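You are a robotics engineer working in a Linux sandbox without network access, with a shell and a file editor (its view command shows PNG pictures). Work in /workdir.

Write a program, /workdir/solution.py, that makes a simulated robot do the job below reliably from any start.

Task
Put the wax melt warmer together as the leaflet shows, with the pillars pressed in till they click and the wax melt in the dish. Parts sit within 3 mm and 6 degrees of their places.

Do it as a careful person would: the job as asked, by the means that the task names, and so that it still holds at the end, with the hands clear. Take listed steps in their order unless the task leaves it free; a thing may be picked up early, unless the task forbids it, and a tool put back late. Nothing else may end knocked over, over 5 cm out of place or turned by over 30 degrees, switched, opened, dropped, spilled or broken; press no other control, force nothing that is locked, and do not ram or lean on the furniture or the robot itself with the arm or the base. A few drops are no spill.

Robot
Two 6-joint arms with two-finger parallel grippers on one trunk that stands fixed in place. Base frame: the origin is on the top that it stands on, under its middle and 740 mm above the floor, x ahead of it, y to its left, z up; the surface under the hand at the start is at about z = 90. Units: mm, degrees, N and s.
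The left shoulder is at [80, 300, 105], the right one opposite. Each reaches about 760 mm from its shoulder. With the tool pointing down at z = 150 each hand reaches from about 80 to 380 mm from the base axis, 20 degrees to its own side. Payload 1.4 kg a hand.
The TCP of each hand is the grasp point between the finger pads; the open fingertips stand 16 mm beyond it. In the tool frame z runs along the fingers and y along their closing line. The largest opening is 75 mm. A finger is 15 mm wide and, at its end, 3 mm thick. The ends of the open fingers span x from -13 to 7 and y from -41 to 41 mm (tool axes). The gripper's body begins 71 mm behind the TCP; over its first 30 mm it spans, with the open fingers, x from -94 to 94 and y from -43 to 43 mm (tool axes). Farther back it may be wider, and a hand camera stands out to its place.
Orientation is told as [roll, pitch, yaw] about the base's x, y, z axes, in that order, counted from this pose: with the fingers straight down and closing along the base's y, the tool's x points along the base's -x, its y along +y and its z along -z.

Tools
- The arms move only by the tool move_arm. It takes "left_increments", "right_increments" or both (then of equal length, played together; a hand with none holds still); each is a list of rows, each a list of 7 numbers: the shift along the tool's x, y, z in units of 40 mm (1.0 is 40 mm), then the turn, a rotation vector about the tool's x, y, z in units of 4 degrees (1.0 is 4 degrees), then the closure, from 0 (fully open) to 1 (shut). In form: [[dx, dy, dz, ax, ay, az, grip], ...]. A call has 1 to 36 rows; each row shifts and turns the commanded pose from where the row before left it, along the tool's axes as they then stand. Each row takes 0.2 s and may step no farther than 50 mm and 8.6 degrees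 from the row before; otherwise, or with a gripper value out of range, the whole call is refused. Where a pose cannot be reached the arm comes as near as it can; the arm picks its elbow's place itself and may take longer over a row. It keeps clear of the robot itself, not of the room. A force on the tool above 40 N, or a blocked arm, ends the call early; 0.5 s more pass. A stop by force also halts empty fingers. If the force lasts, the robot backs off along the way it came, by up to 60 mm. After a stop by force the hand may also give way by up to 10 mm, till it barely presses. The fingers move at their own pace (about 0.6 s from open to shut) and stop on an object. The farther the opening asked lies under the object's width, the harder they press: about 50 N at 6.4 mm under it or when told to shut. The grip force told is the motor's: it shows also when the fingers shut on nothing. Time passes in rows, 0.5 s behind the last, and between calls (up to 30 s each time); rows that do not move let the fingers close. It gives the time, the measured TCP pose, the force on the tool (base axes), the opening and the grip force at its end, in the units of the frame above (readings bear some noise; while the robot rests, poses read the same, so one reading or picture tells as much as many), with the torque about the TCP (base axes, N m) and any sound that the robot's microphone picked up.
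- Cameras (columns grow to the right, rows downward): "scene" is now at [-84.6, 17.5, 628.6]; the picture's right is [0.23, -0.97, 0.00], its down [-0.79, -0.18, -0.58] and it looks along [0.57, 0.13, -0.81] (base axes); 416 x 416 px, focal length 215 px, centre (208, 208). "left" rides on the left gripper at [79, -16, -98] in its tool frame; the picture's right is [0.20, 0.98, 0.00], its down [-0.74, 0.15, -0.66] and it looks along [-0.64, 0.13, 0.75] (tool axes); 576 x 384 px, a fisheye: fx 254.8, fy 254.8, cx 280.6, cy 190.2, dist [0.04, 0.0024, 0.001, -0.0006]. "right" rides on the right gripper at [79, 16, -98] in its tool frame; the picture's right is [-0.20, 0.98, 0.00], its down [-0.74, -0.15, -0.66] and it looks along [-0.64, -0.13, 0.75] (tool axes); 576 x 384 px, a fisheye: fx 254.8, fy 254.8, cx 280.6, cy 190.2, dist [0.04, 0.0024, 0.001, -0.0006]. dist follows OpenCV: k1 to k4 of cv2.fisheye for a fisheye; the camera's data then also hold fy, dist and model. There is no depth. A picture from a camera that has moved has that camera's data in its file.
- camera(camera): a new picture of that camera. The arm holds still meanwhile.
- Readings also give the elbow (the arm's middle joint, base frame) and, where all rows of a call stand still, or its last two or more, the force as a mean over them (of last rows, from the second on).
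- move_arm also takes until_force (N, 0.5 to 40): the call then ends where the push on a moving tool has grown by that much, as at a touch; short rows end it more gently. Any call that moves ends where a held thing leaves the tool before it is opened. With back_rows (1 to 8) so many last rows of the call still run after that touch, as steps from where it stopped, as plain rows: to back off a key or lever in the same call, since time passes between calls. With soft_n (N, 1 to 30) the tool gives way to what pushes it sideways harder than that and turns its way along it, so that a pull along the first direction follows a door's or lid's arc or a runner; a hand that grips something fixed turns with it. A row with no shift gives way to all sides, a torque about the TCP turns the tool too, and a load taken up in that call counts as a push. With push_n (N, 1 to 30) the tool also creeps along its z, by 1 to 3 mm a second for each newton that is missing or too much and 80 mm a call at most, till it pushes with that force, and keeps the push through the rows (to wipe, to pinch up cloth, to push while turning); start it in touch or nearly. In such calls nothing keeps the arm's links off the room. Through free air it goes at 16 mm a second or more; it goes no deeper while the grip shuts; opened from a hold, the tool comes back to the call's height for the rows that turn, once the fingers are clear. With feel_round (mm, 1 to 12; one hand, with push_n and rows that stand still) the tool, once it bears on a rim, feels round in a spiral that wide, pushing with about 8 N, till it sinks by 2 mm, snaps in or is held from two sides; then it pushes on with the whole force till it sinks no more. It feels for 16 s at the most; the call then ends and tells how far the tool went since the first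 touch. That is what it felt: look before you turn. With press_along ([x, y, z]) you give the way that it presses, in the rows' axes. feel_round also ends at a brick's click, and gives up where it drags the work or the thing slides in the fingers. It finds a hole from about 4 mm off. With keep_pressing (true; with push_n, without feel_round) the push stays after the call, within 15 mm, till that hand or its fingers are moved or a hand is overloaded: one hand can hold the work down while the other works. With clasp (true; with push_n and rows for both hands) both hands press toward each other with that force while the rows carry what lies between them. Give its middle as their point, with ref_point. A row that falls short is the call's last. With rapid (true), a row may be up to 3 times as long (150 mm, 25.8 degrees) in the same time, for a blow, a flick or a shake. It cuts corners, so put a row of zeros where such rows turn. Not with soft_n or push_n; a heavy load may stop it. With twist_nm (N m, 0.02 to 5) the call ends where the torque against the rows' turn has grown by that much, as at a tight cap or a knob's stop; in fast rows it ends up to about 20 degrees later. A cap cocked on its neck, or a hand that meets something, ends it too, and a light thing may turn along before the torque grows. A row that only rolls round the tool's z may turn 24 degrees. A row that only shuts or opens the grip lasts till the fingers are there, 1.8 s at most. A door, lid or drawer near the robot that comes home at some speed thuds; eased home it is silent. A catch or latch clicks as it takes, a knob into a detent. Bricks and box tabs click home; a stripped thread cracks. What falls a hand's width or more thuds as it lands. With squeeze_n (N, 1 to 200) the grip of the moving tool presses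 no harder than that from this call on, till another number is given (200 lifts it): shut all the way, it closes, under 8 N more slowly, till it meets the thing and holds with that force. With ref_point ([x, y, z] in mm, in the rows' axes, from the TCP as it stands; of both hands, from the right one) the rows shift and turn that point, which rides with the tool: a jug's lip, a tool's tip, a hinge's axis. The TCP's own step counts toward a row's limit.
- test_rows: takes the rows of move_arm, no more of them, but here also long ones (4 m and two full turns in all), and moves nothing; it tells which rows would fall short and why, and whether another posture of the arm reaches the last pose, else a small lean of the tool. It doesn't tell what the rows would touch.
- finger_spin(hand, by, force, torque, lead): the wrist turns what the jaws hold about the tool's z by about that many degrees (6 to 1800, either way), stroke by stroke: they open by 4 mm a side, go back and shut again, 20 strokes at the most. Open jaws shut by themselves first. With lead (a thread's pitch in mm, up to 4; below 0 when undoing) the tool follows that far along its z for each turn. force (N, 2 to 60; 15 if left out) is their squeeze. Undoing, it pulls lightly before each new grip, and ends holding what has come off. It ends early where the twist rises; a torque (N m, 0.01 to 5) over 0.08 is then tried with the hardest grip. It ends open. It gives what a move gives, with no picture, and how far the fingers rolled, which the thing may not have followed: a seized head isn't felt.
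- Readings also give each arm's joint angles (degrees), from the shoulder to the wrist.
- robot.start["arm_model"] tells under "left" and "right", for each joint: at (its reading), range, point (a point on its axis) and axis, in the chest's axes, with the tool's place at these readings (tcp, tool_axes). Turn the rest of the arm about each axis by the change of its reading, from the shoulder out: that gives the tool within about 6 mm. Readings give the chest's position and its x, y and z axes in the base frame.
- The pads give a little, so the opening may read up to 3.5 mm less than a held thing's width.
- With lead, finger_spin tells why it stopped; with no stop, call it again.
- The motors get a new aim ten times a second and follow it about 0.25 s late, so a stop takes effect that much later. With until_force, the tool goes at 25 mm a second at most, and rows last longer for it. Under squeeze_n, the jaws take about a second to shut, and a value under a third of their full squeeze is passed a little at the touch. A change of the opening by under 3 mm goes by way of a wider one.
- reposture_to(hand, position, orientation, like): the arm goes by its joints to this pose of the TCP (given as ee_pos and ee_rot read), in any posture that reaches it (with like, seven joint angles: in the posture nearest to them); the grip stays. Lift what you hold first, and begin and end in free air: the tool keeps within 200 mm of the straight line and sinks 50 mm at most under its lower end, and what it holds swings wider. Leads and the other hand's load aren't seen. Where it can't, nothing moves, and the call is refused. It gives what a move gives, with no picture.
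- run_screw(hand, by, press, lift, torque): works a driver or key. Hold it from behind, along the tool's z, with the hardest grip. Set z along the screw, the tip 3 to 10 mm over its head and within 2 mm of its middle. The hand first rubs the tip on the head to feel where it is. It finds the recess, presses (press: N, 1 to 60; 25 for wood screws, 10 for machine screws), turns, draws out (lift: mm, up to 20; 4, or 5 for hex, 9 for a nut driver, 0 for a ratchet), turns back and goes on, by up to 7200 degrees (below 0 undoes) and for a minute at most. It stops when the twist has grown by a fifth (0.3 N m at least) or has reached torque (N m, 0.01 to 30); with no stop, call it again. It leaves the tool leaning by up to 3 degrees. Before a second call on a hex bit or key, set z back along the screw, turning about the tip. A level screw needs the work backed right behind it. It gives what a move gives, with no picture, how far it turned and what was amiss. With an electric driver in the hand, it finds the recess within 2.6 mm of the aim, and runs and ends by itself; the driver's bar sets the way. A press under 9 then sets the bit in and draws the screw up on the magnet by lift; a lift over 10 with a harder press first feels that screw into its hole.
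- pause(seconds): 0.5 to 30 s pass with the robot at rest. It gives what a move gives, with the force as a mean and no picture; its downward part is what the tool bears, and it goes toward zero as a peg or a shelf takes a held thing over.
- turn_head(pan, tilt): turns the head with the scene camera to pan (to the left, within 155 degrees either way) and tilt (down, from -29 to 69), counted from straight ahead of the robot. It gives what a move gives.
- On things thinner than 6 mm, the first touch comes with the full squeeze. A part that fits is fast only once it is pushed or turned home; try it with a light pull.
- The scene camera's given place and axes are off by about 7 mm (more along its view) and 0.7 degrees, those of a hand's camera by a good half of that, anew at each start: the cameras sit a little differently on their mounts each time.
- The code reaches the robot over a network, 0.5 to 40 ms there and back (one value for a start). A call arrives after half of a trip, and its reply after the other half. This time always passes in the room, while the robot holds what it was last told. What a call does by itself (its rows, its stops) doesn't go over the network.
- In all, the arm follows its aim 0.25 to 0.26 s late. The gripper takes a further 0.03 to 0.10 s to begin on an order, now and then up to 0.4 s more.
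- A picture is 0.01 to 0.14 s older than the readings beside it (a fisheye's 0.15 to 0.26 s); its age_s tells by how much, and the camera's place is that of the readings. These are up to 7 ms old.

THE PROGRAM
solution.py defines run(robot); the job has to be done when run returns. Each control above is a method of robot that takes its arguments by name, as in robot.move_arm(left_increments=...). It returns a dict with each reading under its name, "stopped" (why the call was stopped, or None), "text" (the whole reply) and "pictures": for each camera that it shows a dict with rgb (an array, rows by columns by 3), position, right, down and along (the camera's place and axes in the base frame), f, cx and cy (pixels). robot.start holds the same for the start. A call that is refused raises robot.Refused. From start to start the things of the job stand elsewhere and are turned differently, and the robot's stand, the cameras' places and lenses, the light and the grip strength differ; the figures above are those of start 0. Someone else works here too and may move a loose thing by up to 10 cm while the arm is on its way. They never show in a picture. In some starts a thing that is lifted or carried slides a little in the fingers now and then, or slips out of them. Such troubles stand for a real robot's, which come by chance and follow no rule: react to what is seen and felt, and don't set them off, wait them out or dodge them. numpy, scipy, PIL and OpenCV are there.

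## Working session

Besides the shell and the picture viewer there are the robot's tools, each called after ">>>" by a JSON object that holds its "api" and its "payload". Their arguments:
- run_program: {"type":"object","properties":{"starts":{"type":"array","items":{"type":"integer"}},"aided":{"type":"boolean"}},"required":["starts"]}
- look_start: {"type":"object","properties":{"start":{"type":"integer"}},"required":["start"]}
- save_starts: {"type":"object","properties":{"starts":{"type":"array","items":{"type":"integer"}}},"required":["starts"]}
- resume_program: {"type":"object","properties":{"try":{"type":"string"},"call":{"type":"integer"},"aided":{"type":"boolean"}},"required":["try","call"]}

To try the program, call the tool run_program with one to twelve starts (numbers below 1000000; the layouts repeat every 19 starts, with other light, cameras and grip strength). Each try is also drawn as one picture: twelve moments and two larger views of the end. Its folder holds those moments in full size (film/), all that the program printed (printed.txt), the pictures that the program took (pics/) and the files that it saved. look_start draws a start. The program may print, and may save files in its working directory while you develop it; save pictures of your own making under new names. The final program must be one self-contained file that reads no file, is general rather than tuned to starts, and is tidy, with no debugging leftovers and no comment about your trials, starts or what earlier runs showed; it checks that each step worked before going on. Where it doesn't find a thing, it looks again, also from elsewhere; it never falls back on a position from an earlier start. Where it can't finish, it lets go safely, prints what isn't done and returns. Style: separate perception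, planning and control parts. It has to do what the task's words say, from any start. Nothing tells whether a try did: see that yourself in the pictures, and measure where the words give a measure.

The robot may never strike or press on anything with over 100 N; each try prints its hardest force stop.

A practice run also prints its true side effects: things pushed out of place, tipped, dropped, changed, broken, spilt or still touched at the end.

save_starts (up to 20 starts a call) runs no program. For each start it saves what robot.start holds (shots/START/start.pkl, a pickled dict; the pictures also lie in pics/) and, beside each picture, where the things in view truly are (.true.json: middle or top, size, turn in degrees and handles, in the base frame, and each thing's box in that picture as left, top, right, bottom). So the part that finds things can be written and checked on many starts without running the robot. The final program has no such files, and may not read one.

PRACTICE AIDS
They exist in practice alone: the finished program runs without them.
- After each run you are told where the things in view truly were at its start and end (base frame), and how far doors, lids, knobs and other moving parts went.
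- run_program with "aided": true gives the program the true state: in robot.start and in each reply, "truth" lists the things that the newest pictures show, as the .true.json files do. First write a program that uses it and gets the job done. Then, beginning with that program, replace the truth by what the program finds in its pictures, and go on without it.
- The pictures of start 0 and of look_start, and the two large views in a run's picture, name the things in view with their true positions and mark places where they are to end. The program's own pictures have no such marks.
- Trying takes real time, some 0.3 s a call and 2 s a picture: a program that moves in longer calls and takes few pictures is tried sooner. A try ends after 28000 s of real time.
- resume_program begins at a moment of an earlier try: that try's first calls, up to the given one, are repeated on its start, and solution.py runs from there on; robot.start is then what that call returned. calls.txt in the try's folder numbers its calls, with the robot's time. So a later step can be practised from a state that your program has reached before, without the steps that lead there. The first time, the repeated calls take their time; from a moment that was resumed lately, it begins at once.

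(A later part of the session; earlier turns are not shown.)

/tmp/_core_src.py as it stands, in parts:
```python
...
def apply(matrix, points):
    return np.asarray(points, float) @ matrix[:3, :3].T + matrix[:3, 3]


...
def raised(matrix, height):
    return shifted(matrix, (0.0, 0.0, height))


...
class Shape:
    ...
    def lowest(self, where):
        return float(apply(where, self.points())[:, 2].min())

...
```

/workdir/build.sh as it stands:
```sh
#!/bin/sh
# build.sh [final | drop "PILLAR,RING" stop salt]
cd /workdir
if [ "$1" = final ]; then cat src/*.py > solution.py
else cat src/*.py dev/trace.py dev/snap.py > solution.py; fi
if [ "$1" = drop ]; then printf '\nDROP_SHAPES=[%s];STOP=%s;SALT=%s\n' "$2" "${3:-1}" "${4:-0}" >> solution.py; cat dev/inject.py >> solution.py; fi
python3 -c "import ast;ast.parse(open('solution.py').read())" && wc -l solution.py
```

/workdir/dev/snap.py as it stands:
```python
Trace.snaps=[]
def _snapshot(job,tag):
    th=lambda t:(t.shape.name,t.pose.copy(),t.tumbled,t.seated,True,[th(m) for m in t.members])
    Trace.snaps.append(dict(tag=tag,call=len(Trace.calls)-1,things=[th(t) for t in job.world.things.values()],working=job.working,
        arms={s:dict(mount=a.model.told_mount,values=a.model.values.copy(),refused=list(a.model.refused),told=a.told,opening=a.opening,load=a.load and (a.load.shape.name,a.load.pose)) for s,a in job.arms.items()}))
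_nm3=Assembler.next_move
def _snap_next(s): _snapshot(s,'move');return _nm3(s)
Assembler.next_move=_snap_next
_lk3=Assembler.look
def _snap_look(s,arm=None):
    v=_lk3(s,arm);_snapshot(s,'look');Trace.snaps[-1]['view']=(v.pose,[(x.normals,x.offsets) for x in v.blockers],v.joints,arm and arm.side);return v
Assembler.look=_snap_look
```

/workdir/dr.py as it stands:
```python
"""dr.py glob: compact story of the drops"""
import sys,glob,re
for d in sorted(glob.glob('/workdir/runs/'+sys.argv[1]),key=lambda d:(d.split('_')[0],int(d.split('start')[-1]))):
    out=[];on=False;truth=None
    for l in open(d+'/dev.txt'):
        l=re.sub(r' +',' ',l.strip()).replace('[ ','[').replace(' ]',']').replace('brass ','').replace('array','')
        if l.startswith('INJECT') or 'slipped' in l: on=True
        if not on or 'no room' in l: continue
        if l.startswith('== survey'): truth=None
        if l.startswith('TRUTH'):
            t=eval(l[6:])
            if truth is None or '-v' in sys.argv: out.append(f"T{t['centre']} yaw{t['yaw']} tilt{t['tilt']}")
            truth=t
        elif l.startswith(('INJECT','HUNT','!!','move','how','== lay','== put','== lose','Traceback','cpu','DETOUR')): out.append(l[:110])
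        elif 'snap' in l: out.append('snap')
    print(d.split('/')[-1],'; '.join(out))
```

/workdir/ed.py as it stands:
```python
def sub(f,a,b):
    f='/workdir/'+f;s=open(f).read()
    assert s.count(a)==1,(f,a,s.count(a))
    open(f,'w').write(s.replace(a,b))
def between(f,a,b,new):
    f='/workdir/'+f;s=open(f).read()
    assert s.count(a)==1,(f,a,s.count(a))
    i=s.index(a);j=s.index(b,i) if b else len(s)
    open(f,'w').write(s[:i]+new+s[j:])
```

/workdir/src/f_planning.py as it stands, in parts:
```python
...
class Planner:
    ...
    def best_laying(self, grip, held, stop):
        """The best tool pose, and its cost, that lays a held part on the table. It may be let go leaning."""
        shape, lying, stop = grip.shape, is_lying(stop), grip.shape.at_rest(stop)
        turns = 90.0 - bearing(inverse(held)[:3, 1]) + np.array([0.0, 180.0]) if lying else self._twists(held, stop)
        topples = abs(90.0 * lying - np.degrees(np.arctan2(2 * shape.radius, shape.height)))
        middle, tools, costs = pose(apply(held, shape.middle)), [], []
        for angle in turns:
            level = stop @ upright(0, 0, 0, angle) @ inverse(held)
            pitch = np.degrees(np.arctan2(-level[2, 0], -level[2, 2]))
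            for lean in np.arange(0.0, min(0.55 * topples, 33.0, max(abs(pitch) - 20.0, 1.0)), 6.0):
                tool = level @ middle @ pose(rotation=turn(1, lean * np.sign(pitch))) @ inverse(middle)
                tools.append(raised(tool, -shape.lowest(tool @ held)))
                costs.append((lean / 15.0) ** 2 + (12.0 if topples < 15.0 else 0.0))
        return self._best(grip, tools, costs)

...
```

```bash
cd /workdir && cp -r src old/src_027 && ./build.sh drop "PILLAR,RING,DISH,MELT" 0 7
```

```text
2575 solution.py
```

>>> {"api": "run_program", "payload": {"starts": [283,284,285,286,287,288,289,290], "aided": true}}

```text
start 283: the program ran to its end; ended at 1166 s after 681 calls; force stops 0; side effects: none; picture: runs/028_start283/film.png
truly, at the start (base frame, mm): slate base middle [169.0, -97.0, 11.0], turned -110.0 degrees; tealight middle [175.0, 115.0, 8.0], turned -33.0 degrees; dish ring middle [421.0, -81.0, 5.0], turned 125.0 degrees; melt dish middle [342.0, -269.0, 16.0], turned 119.0 degrees; wax melt middle [264.0, 174.0, 10.0], turned 145.0 degrees; brass pillar middle [372.0, 224.0, 60.0], turned -87.0 degrees; brass pillar middle [375.0, 179.0, 60.0], turned -87.0 degrees; brass pillar middle [377.0, 134.0, 60.0], turned -87.0 degrees; warmer leaflet middle [551.0, 236.0, 133.0], turned -92.0 degrees; pillar rack middle [375.0, 179.0, 11.0], turned -87.0 degrees
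truly, at the end (base frame, mm): slate base middle [170.0, -97.0, 11.0], turned -109.0 degrees; tealight middle [170.0, -96.0, 25.0], turned -51.0 degrees; dish ring middle [170.0, -97.0, 105.0], turned 131.0 degrees; melt dish middle [171.0, -97.0, 114.0], turned -1.0 degrees; wax melt middle [169.0, -99.0, 123.0], turned 169.0 degrees; brass pillar middle [137.0, -125.0, 60.0], turned -162.0 degrees; brass pillar middle [162.0, -55.0, 60.0], turned -134.0 degrees; pillar rack middle [375.0, 179.0, 11.0], turned -87.0 degrees; warmer leaflet middle [551.0, 236.0, 133.0], turned -92.0 degrees
Trouble: the brass pillar slipped out of the fingers.
Trouble: the brass pillar is out of the left hand's reach.
Trouble: the brass pillar or its place is out of reach.
Trouble: the dish ring slipped out of the fingers.
Trouble: the melt dish slipped out of the fingers.
Trouble: the wax melt slipped out of the fingers.
The warmer is put together.

start 284: the program ran to its end; ended at 866 s after 532 calls; force stops 0; side effects: none; picture: runs/028_start284/film.png
truly, at the start (base frame, mm): slate base middle [380.0, 177.0, 11.0], turned -125.0 degrees; tealight middle [216.0, 420.0, 8.0], turned 179.0 degrees; dish ring middle [183.0, 182.0, 5.0], turned -133.0 degrees; melt dish middle [234.0, 13.0, 16.0], turned 28.0 degrees; wax melt middle [257.0, 349.0, 10.0], turned -45.0 degrees; brass pillar middle [538.0, 370.0, 60.0], turned -144.0 degrees; brass pillar middle [501.0, 344.0, 60.0], turned -144.0 degrees; brass pillar middle [465.0, 317.0, 60.0], turned -144.0 degrees; second window handle middle [555.0, -193.0, 487.0], turned to 0.0 degrees (shut 0.0, open 90.0); pillar rack middle [501.0, 344.0, 11.0], turned -144.0 degrees
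truly, at the end (base frame, mm): slate base middle [380.0, 177.0, 11.0], turned -125.0 degrees; tealight middle [380.0, 178.0, 25.0], turned 104.0 degrees; dish ring middle [381.0, 177.0, 105.0], turned -125.0 degrees; melt dish middle [381.0, 178.0, 114.0], turned 57.0 degrees; wax melt middle [381.0, 178.0, 123.0], turned -162.0 degrees; brass pillar middle [341.0, 159.0, 60.0], turned -180.0 degrees; brass pillar middle [384.0, 220.0, 60.0], turned -165.0 degrees; brass pillar middle [416.0, 153.0, 60.0], turned 176.0 degrees; pillar rack middle [501.0, 344.0, 11.0], turned -144.0 degrees; second window handle middle [555.0, -193.0, 487.0], turned to 0.0 degrees (shut 0.0, open 90.0)
truly, parts that move: second window handle turns from 0 (shut) to 90 (open) degrees: 0 at the start, 0 to 0 on the way, 0 at the end
Trouble: the brass pillar slipped out of the fingers.
Trouble: the dish ring slipped out of the fingers.
Trouble: the melt dish slipped out of the fingers.
Trouble: the wax melt slipped out of the fingers.
The warmer is put together.

start 285: the program ran to its end; ended at 904 s after 526 calls; force stops 0; side effects: none; picture: runs/028_start285/film.png
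truly, at the start (base frame, mm): slate base middle [151.0, 174.0, 11.0], turned -15.0 degrees; tealight middle [440.0, 365.0, 8.0], turned 94.0 degrees; dish ring middle [289.0, 40.0, 5.0], turned -89.0 degrees; melt dish middle [500.0, -48.0, 16.0], turned 100.0 degrees; wax melt middle [337.0, 184.0, 10.0], turned 149.0 degrees; brass pillar middle [501.0, 282.0, 60.0], turned -105.0 degrees; brass pillar middle [489.0, 238.0, 60.0], turned -105.0 degrees; brass pillar middle [478.0, 195.0, 60.0], turned -105.0 degrees; pillar rack middle [489.0, 238.0, 11.0], turned -105.0 degrees; warmer leaflet middle [672.0, 183.0, 133.0], turned -135.0 degrees; second window handle middle [555.0, -263.0, 487.0], turned to 0.0 degrees (shut 0.0, open 90.0)
truly, at the end (base frame, mm): slate base middle [151.0, 174.0, 11.0], turned -16.0 degrees; dish ring middle [152.0, 174.0, 105.0], turned -136.0 degrees; melt dish middle [152.0, 175.0, 114.0], turned 154.0 degrees; wax melt middle [151.0, 175.0, 123.0], turned 145.0 degrees; brass pillar middle [163.0, 216.0, 60.0], turned -100.0 degrees; brass pillar middle [110.0, 164.0, 60.0], turned -126.0 degrees; second window handle middle [555.0, -263.0, 487.0], turned to 0.0 degrees (shut 0.0, open 90.0)
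truly, parts that move: second window handle turns from 0 (shut) to 90 (open) degrees: 0 at the start, 0 to 0 on the way, 0 at the end
Trouble: the brass pillar slipped out of the fingers.
Trouble: the dish ring slipped out of the fingers.
Trouble: the melt dish slipped out of the fingers.
Trouble: the wax melt slipped out of the fingers.
The warmer is put together.

start 286: the program ran to its end; ended at 947 s after 661 calls; force stops 0; side effects: none; picture: runs/028_start286/film.png
truly, at the start (base frame, mm): slate base middle [207.0, 450.0, 11.0], turned -92.0 degrees; tealight middle [312.0, 339.0, 8.0], turned -91.0 degrees; dish ring middle [257.0, 147.0, 5.0], turned 153.0 degrees; melt dish middle [158.0, -30.0, 16.0], turned 49.0 degrees; wax melt middle [476.0, 384.0, 10.0], turned 151.0 degrees; brass pillar middle [423.0, 332.0, 60.0], turned -134.0 degrees; brass pillar middle [392.0, 300.0, 60.0], turned -134.0 degrees; brass pillar middle [361.0, 267.0, 60.0], turned -134.0 degrees; pillar rack middle [392.0, 300.0, 11.0], turned -134.0 degrees; warmer leaflet middle [635.0, 183.0, 133.0], turned -149.0 degrees
truly, at the end (base frame, mm): slate base middle [208.0, 450.0, 11.0], turned -93.0 degrees; tealight middle [208.0, 450.0, 25.0], turned -99.0 degrees; dish ring middle [208.0, 450.0, 105.0], turned -92.0 degrees; melt dish middle [208.0, 451.0, 114.0], turned 168.0 degrees; wax melt middle [208.0, 451.0, 123.0], turned 107.0 degrees; brass pillar middle [184.0, 414.0, 60.0], turned -84.0 degrees; brass pillar middle [188.0, 489.0, 60.0], turned -47.0 degrees; pillar rack middle [392.0, 300.0, 11.0], turned -134.0 degrees; warmer leaflet middle [635.0, 183.0, 133.0], turned -149.0 degrees
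truly, parts that move: second window handle turns from 0 (shut) to 90 (open) degrees: 0 at the start, 0 to 0 on the way, 0 at the end
Trouble: the brass pillar slipped out of the fingers.
Trouble: the brass pillar does not go into its place.
Trouble: the dish ring slipped out of the fingers.
Trouble: the melt dish slipped out of the fingers.
Trouble: the wax melt slipped out of the fingers.
The warmer is put together.

start 287: the program ran to its end; ended at 720 s after 425 calls; force stops 0; side effects: none; picture: runs/028_start287/film.png
truly, at the start (base frame, mm): slate base middle [311.0, 166.0, 11.0], turned -61.0 degrees; tealight middle [337.0, 357.0, 8.0], turned -148.0 degrees; dish ring middle [177.0, 44.0, 5.0], turned 76.0 degrees; melt dish middle [412.0, -20.0, 16.0], turned -37.0 degrees; wax melt middle [252.0, 405.0, 10.0], turned -4.0 degrees; brass pillar middle [480.0, 308.0, 60.0], turned -130.0 degrees; brass pillar middle [451.0, 273.0, 60.0], turned -130.0 degrees; brass pillar middle [423.0, 239.0, 60.0], turned -130.0 degrees; pillar rack middle [451.0, 273.0, 11.0], turned -130.0 degrees
truly, at the end (base frame, mm): slate base middle [311.0, 166.0, 11.0], turned -61.0 degrees; tealight middle [311.0, 167.0, 25.0], turned 172.0 degrees; dish ring middle [177.0, 44.0, 5.0], turned 76.0 degrees; melt dish middle [412.0, -20.0, 16.0], turned -37.0 degrees; brass pillar middle [480.0, 308.0, 60.0], turned -128.0 degrees; brass pillar middle [452.0, 273.0, 60.0], turned -129.0 degrees; brass pillar middle [273.0, 253.0, 8.0], turned -102.0 degrees
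truly, parts that move: second window handle turns from 0 (shut) to 90 (open) degrees: 0 at the start, 0 to 0 on the way, 0 at the end
Trouble: the brass pillar slipped out of the fingers.
Trouble: the place of the brass pillar is out of the left hand's reach.
Trouble: there is no place for the brass pillar.
Trouble: there is no place for the brass pillar.
Trouble: there is no place for the brass pillar.
Trouble: there is no place for the brass pillar.
Trouble: there is no place for the brass pillar.
Trouble: there is no place for the brass pillar.
Trouble: there is no place for the brass pillar.
Trouble: there is no place for the brass pillar.
Trouble: there is no place for the brass pillar.
Trouble: there is no place for the brass pillar.
Trouble: there is no place for the brass pillar.
Not put in place: brass pillar, brass pillar, brass pillar, dish ring, melt dish, wax melt.

start 288: the program ran to its end; ended at 1210 s after 734 calls; force stops 0; side effects: warmer dish was dropped, not set down; warmer ring was dropped, not set down; picture: runs/028_start288/film.png
truly, at the start (base frame, mm): slate base middle [348.0, 259.0, 11.0], turned -125.0 degrees; tealight middle [630.0, 414.0, 8.0], turned -39.0 degrees; dish ring middle [198.0, 110.0, 5.0], turned -105.0 degrees; melt dish middle [318.0, -79.0, 16.0], turned 165.0 degrees; wax melt middle [427.0, -35.0, 10.0], turned -83.0 degrees; brass pillar middle [500.0, 400.0, 60.0], turned -131.0 degrees; brass pillar middle [471.0, 366.0, 60.0], turned -131.0 degrees; brass pillar middle [442.0, 331.0, 60.0], turned -131.0 degrees; pillar rack middle [471.0, 366.0, 11.0], turned -131.0 degrees; second window handle middle [590.0, -228.0, 487.0], turned to 0.0 degrees (shut 0.0, open 90.0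)
truly, at the end (base frame, mm): slate base middle [348.0, 258.0, 11.0], turned -125.0 degrees; tealight middle [347.0, 259.0, 25.0], turned -110.0 degrees; dish ring middle [348.0, 259.0, 105.0], turned -5.0 degrees; melt dish middle [348.0, 259.0, 114.0], turned -144.0 degrees; wax melt middle [347.0, 260.0, 123.0], turned -42.0 degrees; brass pillar middle [309.0, 241.0, 60.0], turned -158.0 degrees; brass pillar middle [352.0, 301.0, 60.0], turned -40.0 degrees; brass pillar middle [383.0, 234.0, 60.0], turned -135.0 degrees; pillar rack middle [471.0, 366.0, 11.0], turned -131.0 degrees
truly, parts that move: second window handle turns from 0 (shut) to 90 (open) degrees: 0 at the start, 0 to 0 on the way, 0 at the end
Trouble: the brass pillar slipped out of the fingers.
Trouble: the brass pillar has moved.
Trouble: the place of the brass pillar is out of the left hand's reach.
Trouble: the brass pillar is not where it was.
Trouble: the dish ring slipped out of the fingers.
Trouble: the melt dish slipped out of the fingers.
Trouble: the wax melt slipped out of the fingers.
The warmer is put together.

start 289: the program ran to its end; ended at 1064 s after 584 calls; force stops 0; side effects: none; picture: runs/028_start289/film.png
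truly, at the start (base frame, mm): slate base middle [239.0, 226.0, 11.0], turned -123.0 degrees; tealight middle [246.0, 367.0, 8.0], turned -132.0 degrees; dish ring middle [150.0, 38.0, 5.0], turned 54.0 degrees; melt dish middle [395.0, 47.0, 16.0], turned 35.0 degrees; wax melt middle [467.0, 151.0, 10.0], turned -97.0 degrees; brass pillar middle [471.0, 282.0, 60.0], turned -159.0 degrees; brass pillar middle [429.0, 266.0, 60.0], turned -159.0 degrees; brass pillar middle [387.0, 250.0, 60.0], turned -159.0 degrees; pillar rack middle [429.0, 266.0, 11.0], turned -159.0 degrees; warmer leaflet middle [701.0, 136.0, 133.0], turned -136.0 degrees; second window handle middle [555.0, -263.0, 487.0], turned to 0.0 degrees (shut 0.0, open 90.0)
truly, at the end (base frame, mm): slate base middle [239.0, 226.0, 11.0], turned -122.0 degrees; dish ring middle [239.0, 226.0, 105.0], turned -62.0 degrees; melt dish middle [239.0, 226.0, 114.0], turned 42.0 degrees; wax melt middle [238.0, 226.0, 123.0], turned -129.0 degrees; brass pillar middle [200.0, 206.0, 60.0], turned -162.0 degrees; brass pillar middle [240.0, 269.0, 60.0], turned -134.0 degrees; pillar rack middle [429.0, 266.0, 11.0], turned -159.0 degrees; second window handle middle [555.0, -263.0, 487.0], turned to 0.0 degrees (shut 0.0, open 90.0)
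truly, parts that move: second window handle turns from 0 (shut) to 90 (open) degrees: 0 at the start, 0 to 0 on the way, 0 at the end
Trouble: the brass pillar slipped out of the fingers.
Trouble: the dish ring slipped out of the fingers.
Trouble: the melt dish slipped out of the fingers.
Trouble: the wax melt slipped out of the fingers.
The warmer is put together.

start 290: the program ran to its end; ended at 1145 s after 694 calls; force stops 0; side effects: warmer dish was dropped, not set down; warmer ring was dropped, not set down; picture: runs/028_start290/film.png
truly, at the start (base frame, mm): slate base middle [341.0, 222.0, 11.0], turned 168.0 degrees; tealight middle [310.0, 80.0, 8.0], turned 16.0 degrees; dish ring middle [198.0, -22.0, 5.0], turned -115.0 degrees; melt dish middle [357.0, -100.0, 16.0], turned 53.0 degrees; wax melt middle [327.0, 411.0, 10.0], turned -146.0 degrees; brass pillar middle [550.0, 320.0, 60.0], turned -166.0 degrees; brass pillar middle [506.0, 309.0, 60.0], turned -166.0 degrees; brass pillar middle [463.0, 298.0, 60.0], turned -166.0 degrees; pillar rack middle [506.0, 309.0, 11.0], turned -166.0 degrees; warmer leaflet middle [660.0, 108.0, 133.0], turned -141.0 degrees; second window handle middle [590.0, -228.0, 487.0], turned to 0.0 degrees (shut 0.0, open 90.0)
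truly, at the end (base frame, mm): slate base middle [341.0, 222.0, 11.0], turned 168.0 degrees; tealight middle [340.0, 222.0, 25.0], turned 41.0 degrees; dish ring middle [341.0, 222.0, 105.0], turned -72.0 degrees; melt dish middle [340.0, 222.0, 114.0], turned 150.0 degrees; wax melt middle [341.0, 223.0, 123.0], turned 175.0 degrees; brass pillar middle [309.0, 251.0, 60.0], turned -179.0 degrees; brass pillar middle [332.0, 180.0, 60.0], turned 169.0 degrees; brass pillar middle [381.0, 235.0, 60.0], turned -177.0 degrees
truly, parts that move: second window handle turns from 0 (shut) to 90 (open) degrees: 0 at the start, 0 to 0 on the way, 0 at the end
Trouble: the brass pillar slipped out of the fingers.
Trouble: the dish ring slipped out of the fingers.
Trouble: the melt dish slipped out of the fingers.
Trouble: the wax melt slipped out of the fingers.
Trouble: the wax melt slipped out of the fingers.
Trouble: the wax melt has moved.
Trouble: the fingers missed the wax melt.
The warmer is put together.
```

```bash
cd /workdir; python3 dr.py '028_start287' | sed 's/; /\n/g' | head -20; grep -n -B32 -m1 "out of the left hand's reach" runs/028_start287/dev.txt | grep -v picture | sed 's/  */ /g' | cut -c1-170
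```

```text
028_start287 INJECT pillar 6 9 [352.64 217.28 109.69]
!! TROUBLE the pillar slipped out of the fingers
T[406.0, 232.0, 29.0] yaw-57.0 tilt90
HUNT pillar reach 200.0 at [355. 217. 0.]: 0.58 mid [403.8 243. 29.] axis [0.83 0.56 -0.03]
move ('left', ([363., 215., 30.]), ([182., -74., 7.]))
how [35. 20. -2. 0.]
== lay_down left pillar
!! TROUBLE the place of the pillar is out of the left hand's reach
T[91.0, 511.0, 175.0] yaw0.0 tilt99
!! TROUBLE there is no place for the pillar
T[90.0, 509.0, 175.0] yaw0.0 tilt99
!! TROUBLE there is no place for the pillar
T[88.0, 511.0, 176.0] yaw0.0 tilt99
!! TROUBLE there is no place for the pillar
T[90.0, 510.0, 176.0] yaw0.0 tilt99
!! TROUBLE there is no place for the pillar
T[87.0, 509.0, 173.0] yaw0.0 tilt99
!! TROUBLE there is no place for the pillar
T[89.0, 509.0, 173.0] yaw0.0 tilt99
!! TROUBLE there is no place for the pillar
264- guess #108 mid [424.9 258.8 27.5] axis [0.79 0.62 0. ] -> 0.39 mid [421.4 254.2 25.2] axis [ 0.82 0.57 -0.11]
265- guess #112 mid [414.4 255.3 38. ] axis [-0.7 -0.13 0.71] -> 0.41 mid [422.1 255.6 25.3] axis [-0.82 -0.56 0.13]
266- guess #112 mid [382.9 230.8 36.2] axis [-0.31 -0.64 -0.71] -> 0.43 mid [386.3 230.4 27.7] axis [-0.8 -0.59 -0.07]
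267- guess #115 mid [389.9 244.8 51.3] axis [-0.83 -0.45 0.34] -> 0.54 mid [404.5 243.3 27.5] axis [-0.82 -0.56 0.05]
268- guess #121 mid [393.4 241.3 46.8] axis [ 0.33 -0.09 -0.94] -> 0.22 mid [393.2 243. 43.6] axis [ 0.08 -0.43 -0.9 ]
269- guess #105 mid [403.8 243. 29. ] axis [-0.83 -0.56 0.03] -> 0.54 mid [404.1 243. 28.2] axis [-0.83 -0.56 0.06]
270- HUNT brass pillar reach 200.0 at [355. 217. 0.]: 0.58 mid [403.8 243. 29. ] axis [ 0.83 0.56 -0.03]
271-== fit_part brass pillar
272- move ('left', array([363., 215., 30.]), array([182., -74., 7.]))
273-#123 move_arm right n=7 t=227.9 [218.5, -379.4, 179.9] F [-1.8, 0.7, -2.6] w 75.1 0.0 
274-== take left brass pillar brass pillar
275-#124 move_arm left n=1 t=229.3 [85.1, 499.5, 185.7] F [0.6, -0.1, -0.1] w 27.6 0.0 
276-#125 move_arm left n=25 t=234.9 [368.7, 202.8, 87.4] F [-4.0, 1.3, -1.4] w 27.6 0.1 
278- sight #127 brass pillar ok sh 0.92 n 36 sur 0.3 mid [409.8 249.2 21.8] axis [0.82 0.57 0.02]
279-#128 move_arm left n=1 t=237.2 [369.4, 202.8, 86.5] F [-1.2, -0.6, -0.7] w 27.6 0.0 
280-#129 move_arm left n=1 t=238.0 [372.8, 209.9, 78.4] F [0.1, -0.7, 0.6] w 27.6 0.1 
282- sight #131 brass pillar ok sh 0.84 n 26 sur 0.5 mid [410.3 249.7 20.7] axis [0.82 0.57 0.02]
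283- how [35. 20. -2. 0.]
284-#132 move_arm left n=5 t=241.2 {'until_force': 20.0} [382.2, 217.1, 45.2] F [-1.4, -0.4, 1.4] w 27.6 0.1 
286- sight #134 brass pillar ok sh 0.85 n 40 sur 2.2 mid [409.4 248.7 25.5] axis [0.83 0.56 0.04]
287-#135 move_arm left n=1 t=243.4 {'until_force': 20.0} [385.9, 216.9, 37.0] F [-1.1, 0.2, 1.3] w 27.6 0.1 
289- sight #137 brass pillar ok sh 0.59 n 32 sur 1.3 mid [409.5 249.5 25.1] axis [0.82 0.57 0.04]
290-#138 move_arm left n=2 t=245.8 {'squeeze_n': 60.0} [384.3, 217.8, 35.9] F [-2.3, 0.2, 0.3] w 14.3 53.8 
291-#139 move_arm left n=4 t=247.1 [383.9, 218.6, 57.1] F [-0.2, -1.1, -1.8] w 14.3 53.3 
293- held brass pillar SLIP ok sh 0.71 n 30 sur 4.4 [ 0.07 0.92 -3.89 -0.63 3.61 0.54]
294- TRUTH {'name': 'brass pillar', 'centre': [404.0, 234.0, 50.0], 'size': [15.0, 15.0, 98.0], 'yaw': -58.0, 'tilt': 90, 'foot_top_z': [39.0, 61.0]}
295-== lay_down left brass pillar
296:!! TROUBLE the place of the brass pillar is out of the left hand's reach
```

```bash
cd /workdir && cat > /tmp/e1.py <<'EOF'
exec(open('/workdir/ed.py').read())
sub('src/f_planning.py','''                tools.append(raised(tool, -shape.lowest(tool @ held)))
                costs.append((lean / 15.0) ** 2 + (12.0 if topples < 15.0 else 0.0))
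''','''                tool = raised(tool, -shape.lowest(tool @ held))
                fall = max(-apply(tool, self.points)[:, 2].min(), 0.0)
                tools.append(raised(tool, fall))
                costs.append((lean / 15.0) ** 2 + (12.0 if topples < 15.0 else 0.0) + (fall / 2.0) ** 2 if fall < 15.0 else np.inf)
''')
sub('src/f_planning.py','''that lays a held part on the table. It may be let go leaning."""''','''that lays a held part on the table.

        It may be let go leaning, or a little above the table if the fingertips get there first.
        """''')
EOF
python3 /tmp/e1.py; python3 dr.py '028_start28[368]' | sed 's/; /\n/g' | grep -v -E "snap|^== put|cpu" | awk '/INJECT dish ring/{skip=1} /^028/{skip=0} !skip' | cut -c1-120
```

```text
028_start283 INJECT pillar 29 31 [219.07 -94.08 111.5]
!! TROUBLE the pillar slipped out of the fingers
T[188.0, -61.0, 29.0] yaw-141.0 tilt90
HUNT pillar reach 200.0 at [220. -95. 0.]: 0.61 mid [194.1 -54.2 28.8] axis [-0.64 0.77 -0.05]
move ('left', ([225., -92., 31.]), ([219., -106., 11.]))
!! TROUBLE the pillar is out of the left hand's reach
move None
== lose pillar
!! TROUBLE the pillar or its place is out of reach
HUNT pillar reach 200.0 at [209. -68. 0.]: 0.61 mid [194.4 -55.2 28.6] axis [-0.64 0.77 -0.]
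move ('left', ([226., -93., 29.]), ([219., -106., 11.]))
how [-50. 40. 0. 0.]
T[187.0, -57.0, 47.0] yaw-141.0 tilt89
move ('left', ([376., 190., 11.]), ([145., -121., 10.]))
how [-4. 15. 0. 0.]
move ('left', ([380., 145., 11.]), ([169., -49., 11.]))
how [-26. 15. 0. 0.]
move ('left', ([430., -71., -0.]), ([178., -93., 100.]))
how [-75. 15. 1. 0.]
028_start286 INJECT pillar 14 24 [240.51 380.84 118.22]
!! TROUBLE the pillar slipped out of the fingers
T[246.0, 336.0, 8.0] yaw-159.0 tilt90
!! TROUBLE the right hand finds no place to look from
!! TROUBLE the right hand finds no place to look from
HUNT pillar reach 200.0 at [241. 380. 0.]: 0.71 mid [257.1 334.9 8.2] axis [0.35 -0.94 0.]
move ('left', ([240., 381., 8.]), ([199., 489., 11.]))
how [-69. -33. -1. -22.]
!! TROUBLE the pillar does not go into its place
T[69.0, 494.0, 176.0] yaw19.0 tilt45
move ('left', ([435., 330., 11.]), ([195., 413., 11.]))
how [5. 10. 0. 0.]
move ('left', ([267., 145., -0.]), ([219., 450., 100.]))
how [-37. 15. -1. 0.]
028_start288 INJECT pillar 3 8 [412.47 338.01 94.41]
!! TROUBLE the pillar slipped out of the fingers
T[419.0, 338.0, 71.0] yaw-141.0 tilt0
!! TROUBLE the right hand finds no place to look from
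HUNT pillar reach 200.0 at [414. 338. 0.]: 0.53 mid [408.7 340.5 71.2] axis [-0. 0.01 1.]
move ('left', ([409., 340., 22.]), ([342., 304., 11.]))
how [7. 15. 0. 0.]
!! TROUBLE the pillar has moved
move ('left', ([419., 342., 20.]), ([342., 304., 11.]))
how [7. 15. 0. 0.]
T[419.0, 338.0, 91.0] yaw-141.0 tilt1
!! TROUBLE the place of the pillar is out of the left hand's reach
T[85.0, 458.0, 170.0] yaw-40.0 tilt63
== lay_down left pillar
HUNT pillar reach 120.0 at [150. -70. 49.]: 0.00
== lose pillar
!! TROUBLE the pillar is not where it was
HUNT pillar reach 200.0 at [150. -70. 0.]: 0.75 mid [139. -17.9 7.3] axis [-0.19 0.98 0.]
move ('left', ([148., -66., 7.]), ([342., 304., 11.]))
how [-79. 40. 1. 0.]
T[148.0, -14.0, 27.0] yaw-171.0 tilt89
move ('left', ([490., 403., 11.]), ([299., 243., 11.]))
how [13. 15. 0. 0.]
move ('left', ([189., 110., -0.]), ([338., 259., 100.]))
how [-86. 10. 1. 0.]
```

```bash
cd /workdir && grep -n -B34 -m1 "place of the brass pillar is out" runs/028_start288/dev.txt | grep -v picture | sed 's/  */ /g' | cut -c1-150 | tail -22;  grep -n -B48 -m1 "does not go into" runs/028_start286/dev.txt | grep -E "held|offset|force" | sed 's/  */ /g' | cut -c1-150 | tail -22
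```

```text
472- held brass pillar ok sh 0.78 n 54 sur 1.9 [-6.2 0.98 5.65 0.01 55.63 0.12]
473- TRUTH {'name': 'brass pillar', 'centre': [346.0, 296.0, 71.0], 'size': [15.0, 15.0, 98.0], 'yaw': -116.0, 'tilt': 1, 'foot_top_z': [22.0, 120.0]}
474- sight #253 slate base ok sh 0.91 n 105 sur 1.0 [338.1 260.78 0.29] yaw -124.6 tilt 0.1
475- offset [ 1.55 14.61]
476-#254 move_arm left n=4 t=391.6 [339.8, 296.0, 112.9] F [0.2, -1.8, -1.4] w 14.1 52.5 
478- held brass pillar ok sh 0.77 n 50 sur 1.8 [-6.13 0.92 5.72 -0.02 55.44 0.17]
479- TRUTH {'name': 'brass pillar', 'centre': [344.0, 298.0, 71.0], 'size': [15.0, 15.0, 98.0], 'yaw': -116.0, 'tilt': 0, 'foot_top_z': [22.0, 120.0]}
480- sight #256 slate base ok sh 0.92 n 106 sur 1.5 [337.99 260.83 0.46] yaw -124.6 tilt 0.2
481- offset [ 1.39 14.4 ]
482-#257 move_arm left n=4 t=394.5 [340.3, 295.6, 112.6] F [-0.4, -1.9, 1.1] w 14.1 52.7 
484- held brass pillar ok sh 0.78 n 53 sur 2.0 [-6.22 0.9 5.79 -0.01 55.67 0.19]
485- TRUTH {'name': 'brass pillar', 'centre': [345.0, 297.0, 71.0], 'size': [15.0, 15.0, 98.0], 'yaw': -116.0, 'tilt': 1, 'foot_top_z': [22.0, 120.0]}
486- sight #259 slate base ok sh 0.89 n 102 sur 1.3 [337.77 260.74 0.13] yaw -124.6 tilt 0.1
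487- offset [ 0.29 14.39]
488-#260 move_arm left n=6 t=397.7 {'until_force': 11.0} [346.7, 297.5, 110.6] F [-1.6, 1.0, 9.0] w 14.0 53.1 
489-#261 move_arm left n=1 t=398.5 [348.1, 298.8, 112.4] F [1.6, -2.0, -0.7] w 14.0 52.7 
491- held brass pillar SLIP ok sh 0.77 n 50 sur 1.8 [-6.48 0.81 6.21 -0.01 65.11 0.27]
492- TRUTH {'name': 'brass pillar', 'centre': [353.0, 299.0, 71.0], 'size': [15.0, 15.0, 98.0], 'yaw': -115.0, 'tilt': 4, 'foot_top_z': [21.0, 121.0]}
493- sight #264 slate base ok sh 0.92 n 98 sur 0.9 [337.89 260.38 -0.02] yaw -124.7 tilt 0.1
494- offset [ 3.74 15.19]
495-#265 move_arm left n=4 t=402.4 [348.5, 297.3, 131.9] F [1.3, -0.4, -2.7] w 14.0 52.7 
496:!! TROUBLE the place of the brass pillar is out of the left hand's reach
395- held brass pillar ok sh 0.85 n 44 sur 3.4 [ 1.22 0.1 1.29 0.08 1.65 -0.24]
398- offset [ 1.11 14.22]
401- held brass pillar ok sh 0.85 n 44 sur 3.5 [ 1.25 0.11 1.27 0.08 1.69 -0.26]
404- offset [ 0.48 14.38]
405-#204 move_arm left n=6 t=305.6 {'until_force': 11.0} [192.2, 477.6, 69.6] F [-0.4, -0.5, -0.8] w 14.1 59.8 stopped in row 5 (left hand): the force
407- held brass pillar ok sh 0.77 n 34 sur 3.2 [ 1.2 0.09 1.29 0.05 1.27 -0.18]
410- offset [ 4.28 11.83]
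414- held brass pillar ok sh 0.83 n 43 sur 3.5 [ 1.24 0.11 1.29 0.09 1.76 -0.27]
417- offset [ 2.44 35.27]
420- held brass pillar ok sh 0.85 n 44 sur 3.5 [ 1.11 0.12 1.42 0.08 1.59 -0.27]
423- offset [ 1.28 13.78]
426- held brass pillar ok sh 0.85 n 44 sur 3.5 [ 1.21 0.09 1.31 0.1 1.73 -0.27]
429- offset [ 1.07 14.66]
432- held brass pillar ok sh 0.83 n 43 sur 3.5 [ 1.22 0.1 1.33 0.1 1.64 -0.28]
435- offset [ 0.34 14.3 ]
436-#221 move_arm left n=6 t=319.7 {'until_force': 11.0} [189.3, 476.6, 68.7] F [-5.0, 0.8, 3.5] w 14.1 60.4 stopped in row 4 (left hand): the force o
438- held brass pillar ok sh 0.78 n 35 sur 3.4 [ 1.15 0.1 1.38 0.1 1.55 -0.28]
441- offset [ 0.35 10.77]
```

```bash
cd /workdir && grep -n -B135 -m1 "place of the brass pillar is out" runs/028_start288/dev.txt | grep -E "held|offset|force|TRUTH|==|sight.*pillar|squeeze" | sed "s/  */ /g; s/'name': 'brass pillar', //; s/'size': [^]]*], //; s/'foot_top.*//" | cut -c1-130 | head -60
```

```text
368- sight #186 pillar rack ok sh 0.98 n 111 sur 0.8 [461.52 369.08 -0. ] yaw -130.0 tilt 0.1
369- sight #183 pillar rack ok sh 0.99 n 112 sur 1.2 [461.98 368.59 0.47] yaw -130.1 tilt 0.1
370- sight #189 pillar rack ok sh 1.00 n 109 sur 0.8 [461.66 369.15 0.28] yaw -130.0 tilt 0.1
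371- sight #192 pillar rack ok sh 1.00 n 72 sur 0.7 [461.83 368.86 0.43] yaw -130.1 tilt 0.1
372- sight #198 pillar rack no fit 
373- sight #201 pillar rack ok sh 0.98 n 91 sur 0.7 [462.65 368.21 0.53] yaw -130.2 tilt 0.1
374- sight #195 pillar rack no fit 
375- sight #180 pillar rack ok sh 1.00 n 111 sur 1.3 [463.46 369.21 -2.3 ] yaw -130.0 tilt 0.2
392-== fit_part brass pillar
394-== take left brass pillar brass pillar
398- sight #205 brass pillar ok sh 1.00 n 60 sur 1.4 mid [416.1 342.1 67.4] axis [-0.07 -0.02 1. ]
400-#206 move_arm left n=5 t=344.0 {'until_force': 20.0} [422.2, 340.7, 112.1] F [1.4, -0.3, 0.4] w 28.1 0.0 
402- sight #208 brass pillar ok sh 0.95 n 60 sur 0.9 mid [415.9 342.5 68.8] axis [-0.08 -0.02 1. ]
403-#209 move_arm left n=2 t=346.4 {'until_force': 20.0} [424.9, 341.0, 101.4] F [-0.4, -1.2, 1.1] w 28.1 0.1 
405- sight #211 brass pillar ok sh 0.95 n 60 sur 0.6 mid [415.3 342.4 69.2] axis [-0.08 -0.02 1. ]
406-#212 move_arm left n=2 t=348.8 {'squeeze_n': 60.0} [425.0, 341.0, 100.9] F [-1.4, -0.6, 1.0] w 14.1 53.0 
409- held brass pillar SLIP ok sh 0.88 n 69 sur 4.9 [-2.55 1.03 3.73 1.08 7.47 -0.22]
410- TRUTH {'centre': [419.0, 338.0, 91.0], 'yaw': -141.0, 'tilt': 1, 
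411-== put left brass pillar
414- held brass pillar ok sh 0.95 n 73 sur 1.3 [-2.47 1.28 3.5 1.34 7.49 -0.35]
415- TRUTH {'centre': [341.0, 301.0, 100.0], 'yaw': -147.0, 'tilt': 3, 
417- offset [ 3.95 35.38]
420- held brass pillar ok sh 0.97 n 75 sur 1.4 [-2.38 1.3 3.46 1.34 7.71 -0.35]
421- TRUTH {'centre': [347.0, 300.0, 80.0], 'yaw': -147.0, 'tilt': 3, 
423- offset [ 1.95 15.32]
426- held brass pillar ok sh 0.96 n 75 sur 1.2 [-2.35 1.25 3.41 1.26 7.71 -0.32]
427- TRUTH {'centre': [345.0, 301.0, 80.0], 'yaw': -147.0, 'tilt': 3, 
429- offset [ 0.45 14.87]
430-#225 move_arm left n=6 t=361.0 {'until_force': 11.0} [351.2, 300.7, 102.3] F [0.2, -0.1, -0.8] w 14.0 53.3 stopped in row 6 (l
432- held brass pillar ok sh 0.97 n 65 sur 2.0 [-2.54 1.25 3.19 1.02 8.96 -0.26]
433- TRUTH {'centre': [345.0, 301.0, 71.0], 'yaw': -147.0, 'tilt': 2, 
435- offset [0.7 6.5]
436-#229 move_arm left n=3 t=364.7 {'until_force': 18.0} [358.5, 300.7, 101.4] F [-0.1, 0.9, 12.5] w 14.1 53.0 
439- held brass pillar SLIP ok sh 0.93 n 62 sur 1.2 [-4.12 1.14 3.49 0.89 22.52 -0.33]
440- TRUTH {'centre': [352.0, 301.0, 71.0], 'yaw': -146.0, 'tilt': 6, 
442- offset [2.08 7.86]
443-#234 move_arm left n=7 t=369.8 {'until_force': 25.0} [367.2, 301.6, 104.0] F [2.7, 0.3, 10.0] w 14.1 53.4 
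446- held brass pillar SLIP ok sh 0.83 n 55 sur 3.2 [-5.68 1.22 4.08 0.19 38.27 -0.11]
447- TRUTH {'centre': [360.0, 301.0, 69.0], 'yaw': -145.0, 'tilt': 14, 
449- offset [10.26 8.55]
450-#239 move_arm left n=11 t=375.8 {'until_force': 34.0} [360.2, 301.5, 108.8] F [0.3, 0.1, 9.5] w 14.1 53.0 
453- held brass pillar SLIP ok sh 0.73 n 51 sur 1.9 [-6.4 1.19 5.81 -0.03 54.06 0.02]
454- TRUTH {'centre': [357.0, 302.0, 70.0], 'yaw': -145.0, 'tilt': 11, 
456- offset [ 6.2 12.07]
460- held brass pillar ok sh 0.77 n 51 sur 1.9 [-6.24 0.94 5.71 -0.06 55.58 0.19]
461- TRUTH {'centre': [344.0, 298.0, 92.0], 'yaw': -116.0, 'tilt': 1, 
463- offset [ 3.66 35.53]
466- held brass pillar ok sh 0.78 n 53 sur 1.7 [-6.22 0.98 5.67 -0. 55.5 0.13]
467- TRUTH {'centre': [346.0, 296.0, 72.0], 'yaw': -116.0, 'tilt': 1, 
469- offset [ 2.18 15.03]
472- held brass pillar ok sh 0.78 n 54 sur 1.9 [-6.2 0.98 5.65 0.01 55.63 0.12]
473- TRUTH {'centre': [346.0, 296.0, 71.0], 'yaw': -116.0, 'tilt': 1, 
475- offset [ 1.55 14.61]
478- held brass pillar ok sh 0.77 n 50 sur 1.8 [-6.13 0.92 5.72 -0.02 55.44 0.17]
479- TRUTH {'centre': [344.0, 298.0, 71.0], 'yaw': -116.0, 'tilt': 0, 
481- offset [ 1.39 14.4 ]
484- held brass pillar ok sh 0.78 n 53 sur 2.0 [-6.22 0.9 5.79 -0.01 55.67 0.19]
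485- TRUTH {'centre': [345.0, 297.0, 71.0], 'yaw': -116.0, 'tilt': 1, 
487- offset [ 0.29 14.39]
488-#260 move_arm left n=6 t=397.7 {'until_force': 11.0} [346.7, 297.5, 110.6] F [-1.6, 1.0, 9.0] w 14.0 53.1 
```

```bash
cd /workdir && sed -n 66,162p src/d_calibration.py; grep -n "at_rest" src/*.py | cut -c1-140
```

```text
    def footing(self):
        return pose(shoulder(self.side)) @ step_pose(self.values[self.FOOTING]) @ pose(-shoulder(self.side))

    @staticmethod
    def _levers(joints):
        """Roughly how much of the arm's weight bears on each joint."""
        upper, fore, hand, swing = np.sin(np.radians(
            [joints[1], joints[1] + joints[2] - 14.0, joints[1:4].sum() - 180.0, joints[4] - 90.0]))
        return np.array([0.0, upper + fore, fore, hand, swing, 0.0])

    def _bend(self, joints):
        return self.values[self.OFFSETS] + self.values[self.SAG] * self._levers(joints)

    def tool(self, joints):
        """Where the tool truly is at these told joint angles."""
        return self.footing @ forward(self.side, joints + self._bend(joints))

    def joints(self, tool):
        """The told joint angles at which the tool is truly at this pose."""
        true = joints_for(self.side, inverse(self.footing) @ tool)
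        return true - self._bend(true - self._bend(true))

    def place(self, view):
        """The camera's pose, its slopes over the unknowns, and its scatter from picture to picture."""
        tool, points, axes = arm_chain(self.side, view.joints + self._bend(view.joints))
        camera = tool @ self.mount
        carry = adjoint(inverse(camera))
        turns = carry @ np.c_[np.radians(np.cross(points, axes)), axes].T
        slopes = np.c_[carry @ adjoint(pose(shoulder(self.side))), turns, turns * self._levers(view.joints), np.eye(6)]
        return self.footing @ camera, slopes, (turns * self.PLAY ** 2) @ turns.T + self.NOISE


class Calibration:
    """A robust least-squares estimate of the cameras' errors and the things' spots from all sightings."""

    FINGER_NOISE = np.diag(np.array([0.4, 0.4, 0.8, 0.2, 0.2, 0.2]) ** 2)

    def __init__(self, cameras):
        self.sightings, self.columns, self.covariance = [], {}, np.zeros((0, 0))
        for camera in cameras:
            self._enrol(camera)

    def _enrol(self, unknowns):
        first = len(self.covariance)
        self.columns[unknowns] = slice(first, first + len(unknowns.spread))
        self.covariance = block_diag(self.covariance, np.diag(unknowns.spread ** 2))

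    def _predict(self, view, spot):
        """A spot's pose in the camera's frame, its slopes over all unknowns, and its scatter.

        With no spot it is the pose of the camera's own hand.
        """
        slopes = np.zeros((6, len(self.covariance)))
        if spot is None:
            seen = inverse(view.camera.mount)
            slopes[:, self.columns[view.camera]][:, ArmModel.MOUNT] = -adjoint(inverse(seen))
            return seen, slopes, self.FINGER_NOISE
        camera, camera_slopes, scatter = view.camera.place(view)
        seen = inverse(camera) @ spot.pose
        carry = adjoint(inverse(seen))
        slopes[:, self.columns[view.camera]] = -carry @ camera_slopes
        if spot in self.columns:
            slopes[:, self.columns[spot]] = np.eye(6)
        return seen, slopes, carry @ scatter @ carry.T

    def expect(self, view, spot):
        """Where a spot should be seen in the camera's frame, and the covariance of that."""
        seen, slopes, scatter = self._predict(view, spot)
        if spot is not None and spot not in self.columns:
            scatter = scatter + np.diag(spot.spread ** 2)
        return seen, slopes @ self.covariance @ slopes.T + scatter

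    def add(self, view, spot, fit):
        if spot is not None and spot not in self.columns:
            self._enrol(spot)
        stamp = SimpleNamespace(camera=view.camera, joints=view.joints, told_pose=view.told_pose)
        self.sightings.append((stamp, spot, fit.pose, fit.own_step, 3.0 * fit.own_covariance))
        for newest in (self.sightings[-1], None):
            self._improve(newest)

    def _improve(self, trusted):
        values = np.concatenate([unknowns.values for unknowns in self.columns])
        normal = np.diag(np.concatenate([unknowns.spread for unknowns in self.columns]) ** -2)
        pull = normal @ values
        for sighting in self.sightings:
            view, spot, fitted, step, covariance = sighting
            seen, slopes, scatter = self._predict(view, spot)
            error = step_between(fitted, seen) - step
            weight = np.linalg.inv(covariance + scatter)
            if sighting is not trusted:
                weight = weight / (1.0 + error @ weight @ error / 15.0)
            normal += slopes.T @ weight @ slopes
            pull += slopes.T @ weight @ error
        self.covariance = np.linalg.inv(normal)
        values -= self.covariance @ pull
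        for unknowns, columns in self.columns.items():
            unknowns.values = values[columns]
src/c_shapes.py:45:    def at_rest(self, where):
src/d_calibration.py:19:        self.guess, spin = shape.at_rest(guess) if resting else guess, 10.0 if shape.period else 1.0
src/f_planning.py:197:        shape, lying, stop = grip.shape, is_lying(stop), grip.shape.at_rest(stop)
src/f_planning.py:376:            stops.append(Thing(shape, shape.at_rest(pose(place, rotation) @ pose(-shape.middle)), tumbled=True))
```

```bash
cd /workdir && sed -n 1,56p src/d_calibration.py; grep -n -A3 -E "HUNT brass" runs/028_start288/dev.txt | head -3 | cut -c1-150;  awk 'NR>=330 && NR<=365' runs/028_start288/dev.txt | grep -E "sight.*brass" | cut -c1-130; grep -n -E "sight.*brass" runs/028_start288/dev.txt | head -8 | cut -c1-130
```

```text
# ======================================================================================
# Perception: learning from the pictures how far the robot's readings are off
# ======================================================================================

class Unknowns:
    """Some numbers to be estimated, each expected to be zero within its spread."""

    def __init__(self, spread):
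        self.spread = np.asarray(spread, float)
        self.values = np.zeros(len(self.spread))


class Spot(Unknowns):
    """The place where a thing has been for some pictures: at rest on the table, or else in any pose."""

    def __init__(self, shape, guess, spread=40.0, resting=True):
        self.guess, spin = shape.at_rest(guess) if resting else guess, 10.0 if shape.period else 1.0
        if not resting:
            super().__init__((spread, spread, spread, 10.0, 10.0, spin))
        elif is_lying(self.guess):
            super().__init__((0.05, spread, spread, 10.0, 0.03, spin))
        else:
            super().__init__((spread, spread, 0.05, 0.03, 0.03, spin))

    @property
    def pose(self):
        return self.guess @ step_pose(self.values)


class SceneCamera(Unknowns):
    """The head's camera sits a little differently than told."""

    NOISE = np.diag(np.array([1.5, 1.5, 4.0, 0.15, 0.15, 0.15]) ** 2)

    def __init__(self):
        super().__init__((6.0, 6.0, 10.0, 1.0, 1.0, 0.8))

    def place(self, view):
        """The camera's pose, its slopes over the unknowns, and its scatter from picture to picture."""
        return view.told_pose @ step_pose(self.values), np.eye(6), self.NOISE


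class ArmModel(Unknowns):
    """An arm as it truly is: its footing, joint offsets, sag under its weight, and camera mount."""

    FOOTING, OFFSETS, SAG, MOUNT = slice(0, 6), slice(6, 12), slice(12, 18), slice(18, 24)
    PLAY = np.array([0.13, 0.06, 0.06, 0.08, 0.08, 0.15])
    NOISE = np.diag(np.array([0.3, 0.3, 0.5, 0.1, 0.1, 0.1]) ** 2)

    def __init__(self, side, told_mount):
        super().__init__(np.r_[3.0, 3.0, 2.0, 0.4, 1.5, 0.3, np.full(6, 2.0),
                               0.01, 0.4, 1.0, 1.2, 1.0, 0.01, 2.5, 2.7, 5.0, 0.25, 0.25, 0.3])
        self.side, self.told_mount, self.refused = side, told_mount, []

312:    HUNT brass pillar reach 200.0 at [414. 338.   0.]: 0.53 mid [408.7 340.5  71.2] axis [-0.    0.01  1.  ]
313-== fit_part brass pillar
314-    move ('left', array([409., 340.,  22.]), array([342., 304.,  11.]))
319:    sight #166 brass pillar ok  sh 0.98 n 54 sur 0.6 mid [431.8 344.   49.3] axis [-0. -0.  1.]
323:    sight #170 brass pillar ok  sh 0.84 n 46 sur 1.0 mid [431.8 344.7  49.6] axis [-0. -0.  1.]
327:    sight #173 brass pillar ok  sh 0.97 n 61 sur 0.1 mid [415.3 341.6  69.2] axis [-0.08 -0.02  1.  ]
398:    sight #205 brass pillar ok  sh 1.00 n 60 sur 1.4 mid [416.1 342.1  67.4] axis [-0.07 -0.02  1.  ]
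402:    sight #208 brass pillar ok  sh 0.95 n 60 sur 0.9 mid [415.9 342.5  68.8] axis [-0.08 -0.02  1.  ]
405:    sight #211 brass pillar ok  sh 0.95 n 60 sur 0.6 mid [415.3 342.4  69.2] axis [-0.08 -0.02  1.  ]
582:    sight #302 brass pillar BAD sh 0.26 n 16 sur 0.3 
714:    sight #356 brass pillar ok  sh 0.98 n 55 sur 0.6 mid [139.1 -19.3   7.9] axis [-0.19  0.98 -0.  ]
```

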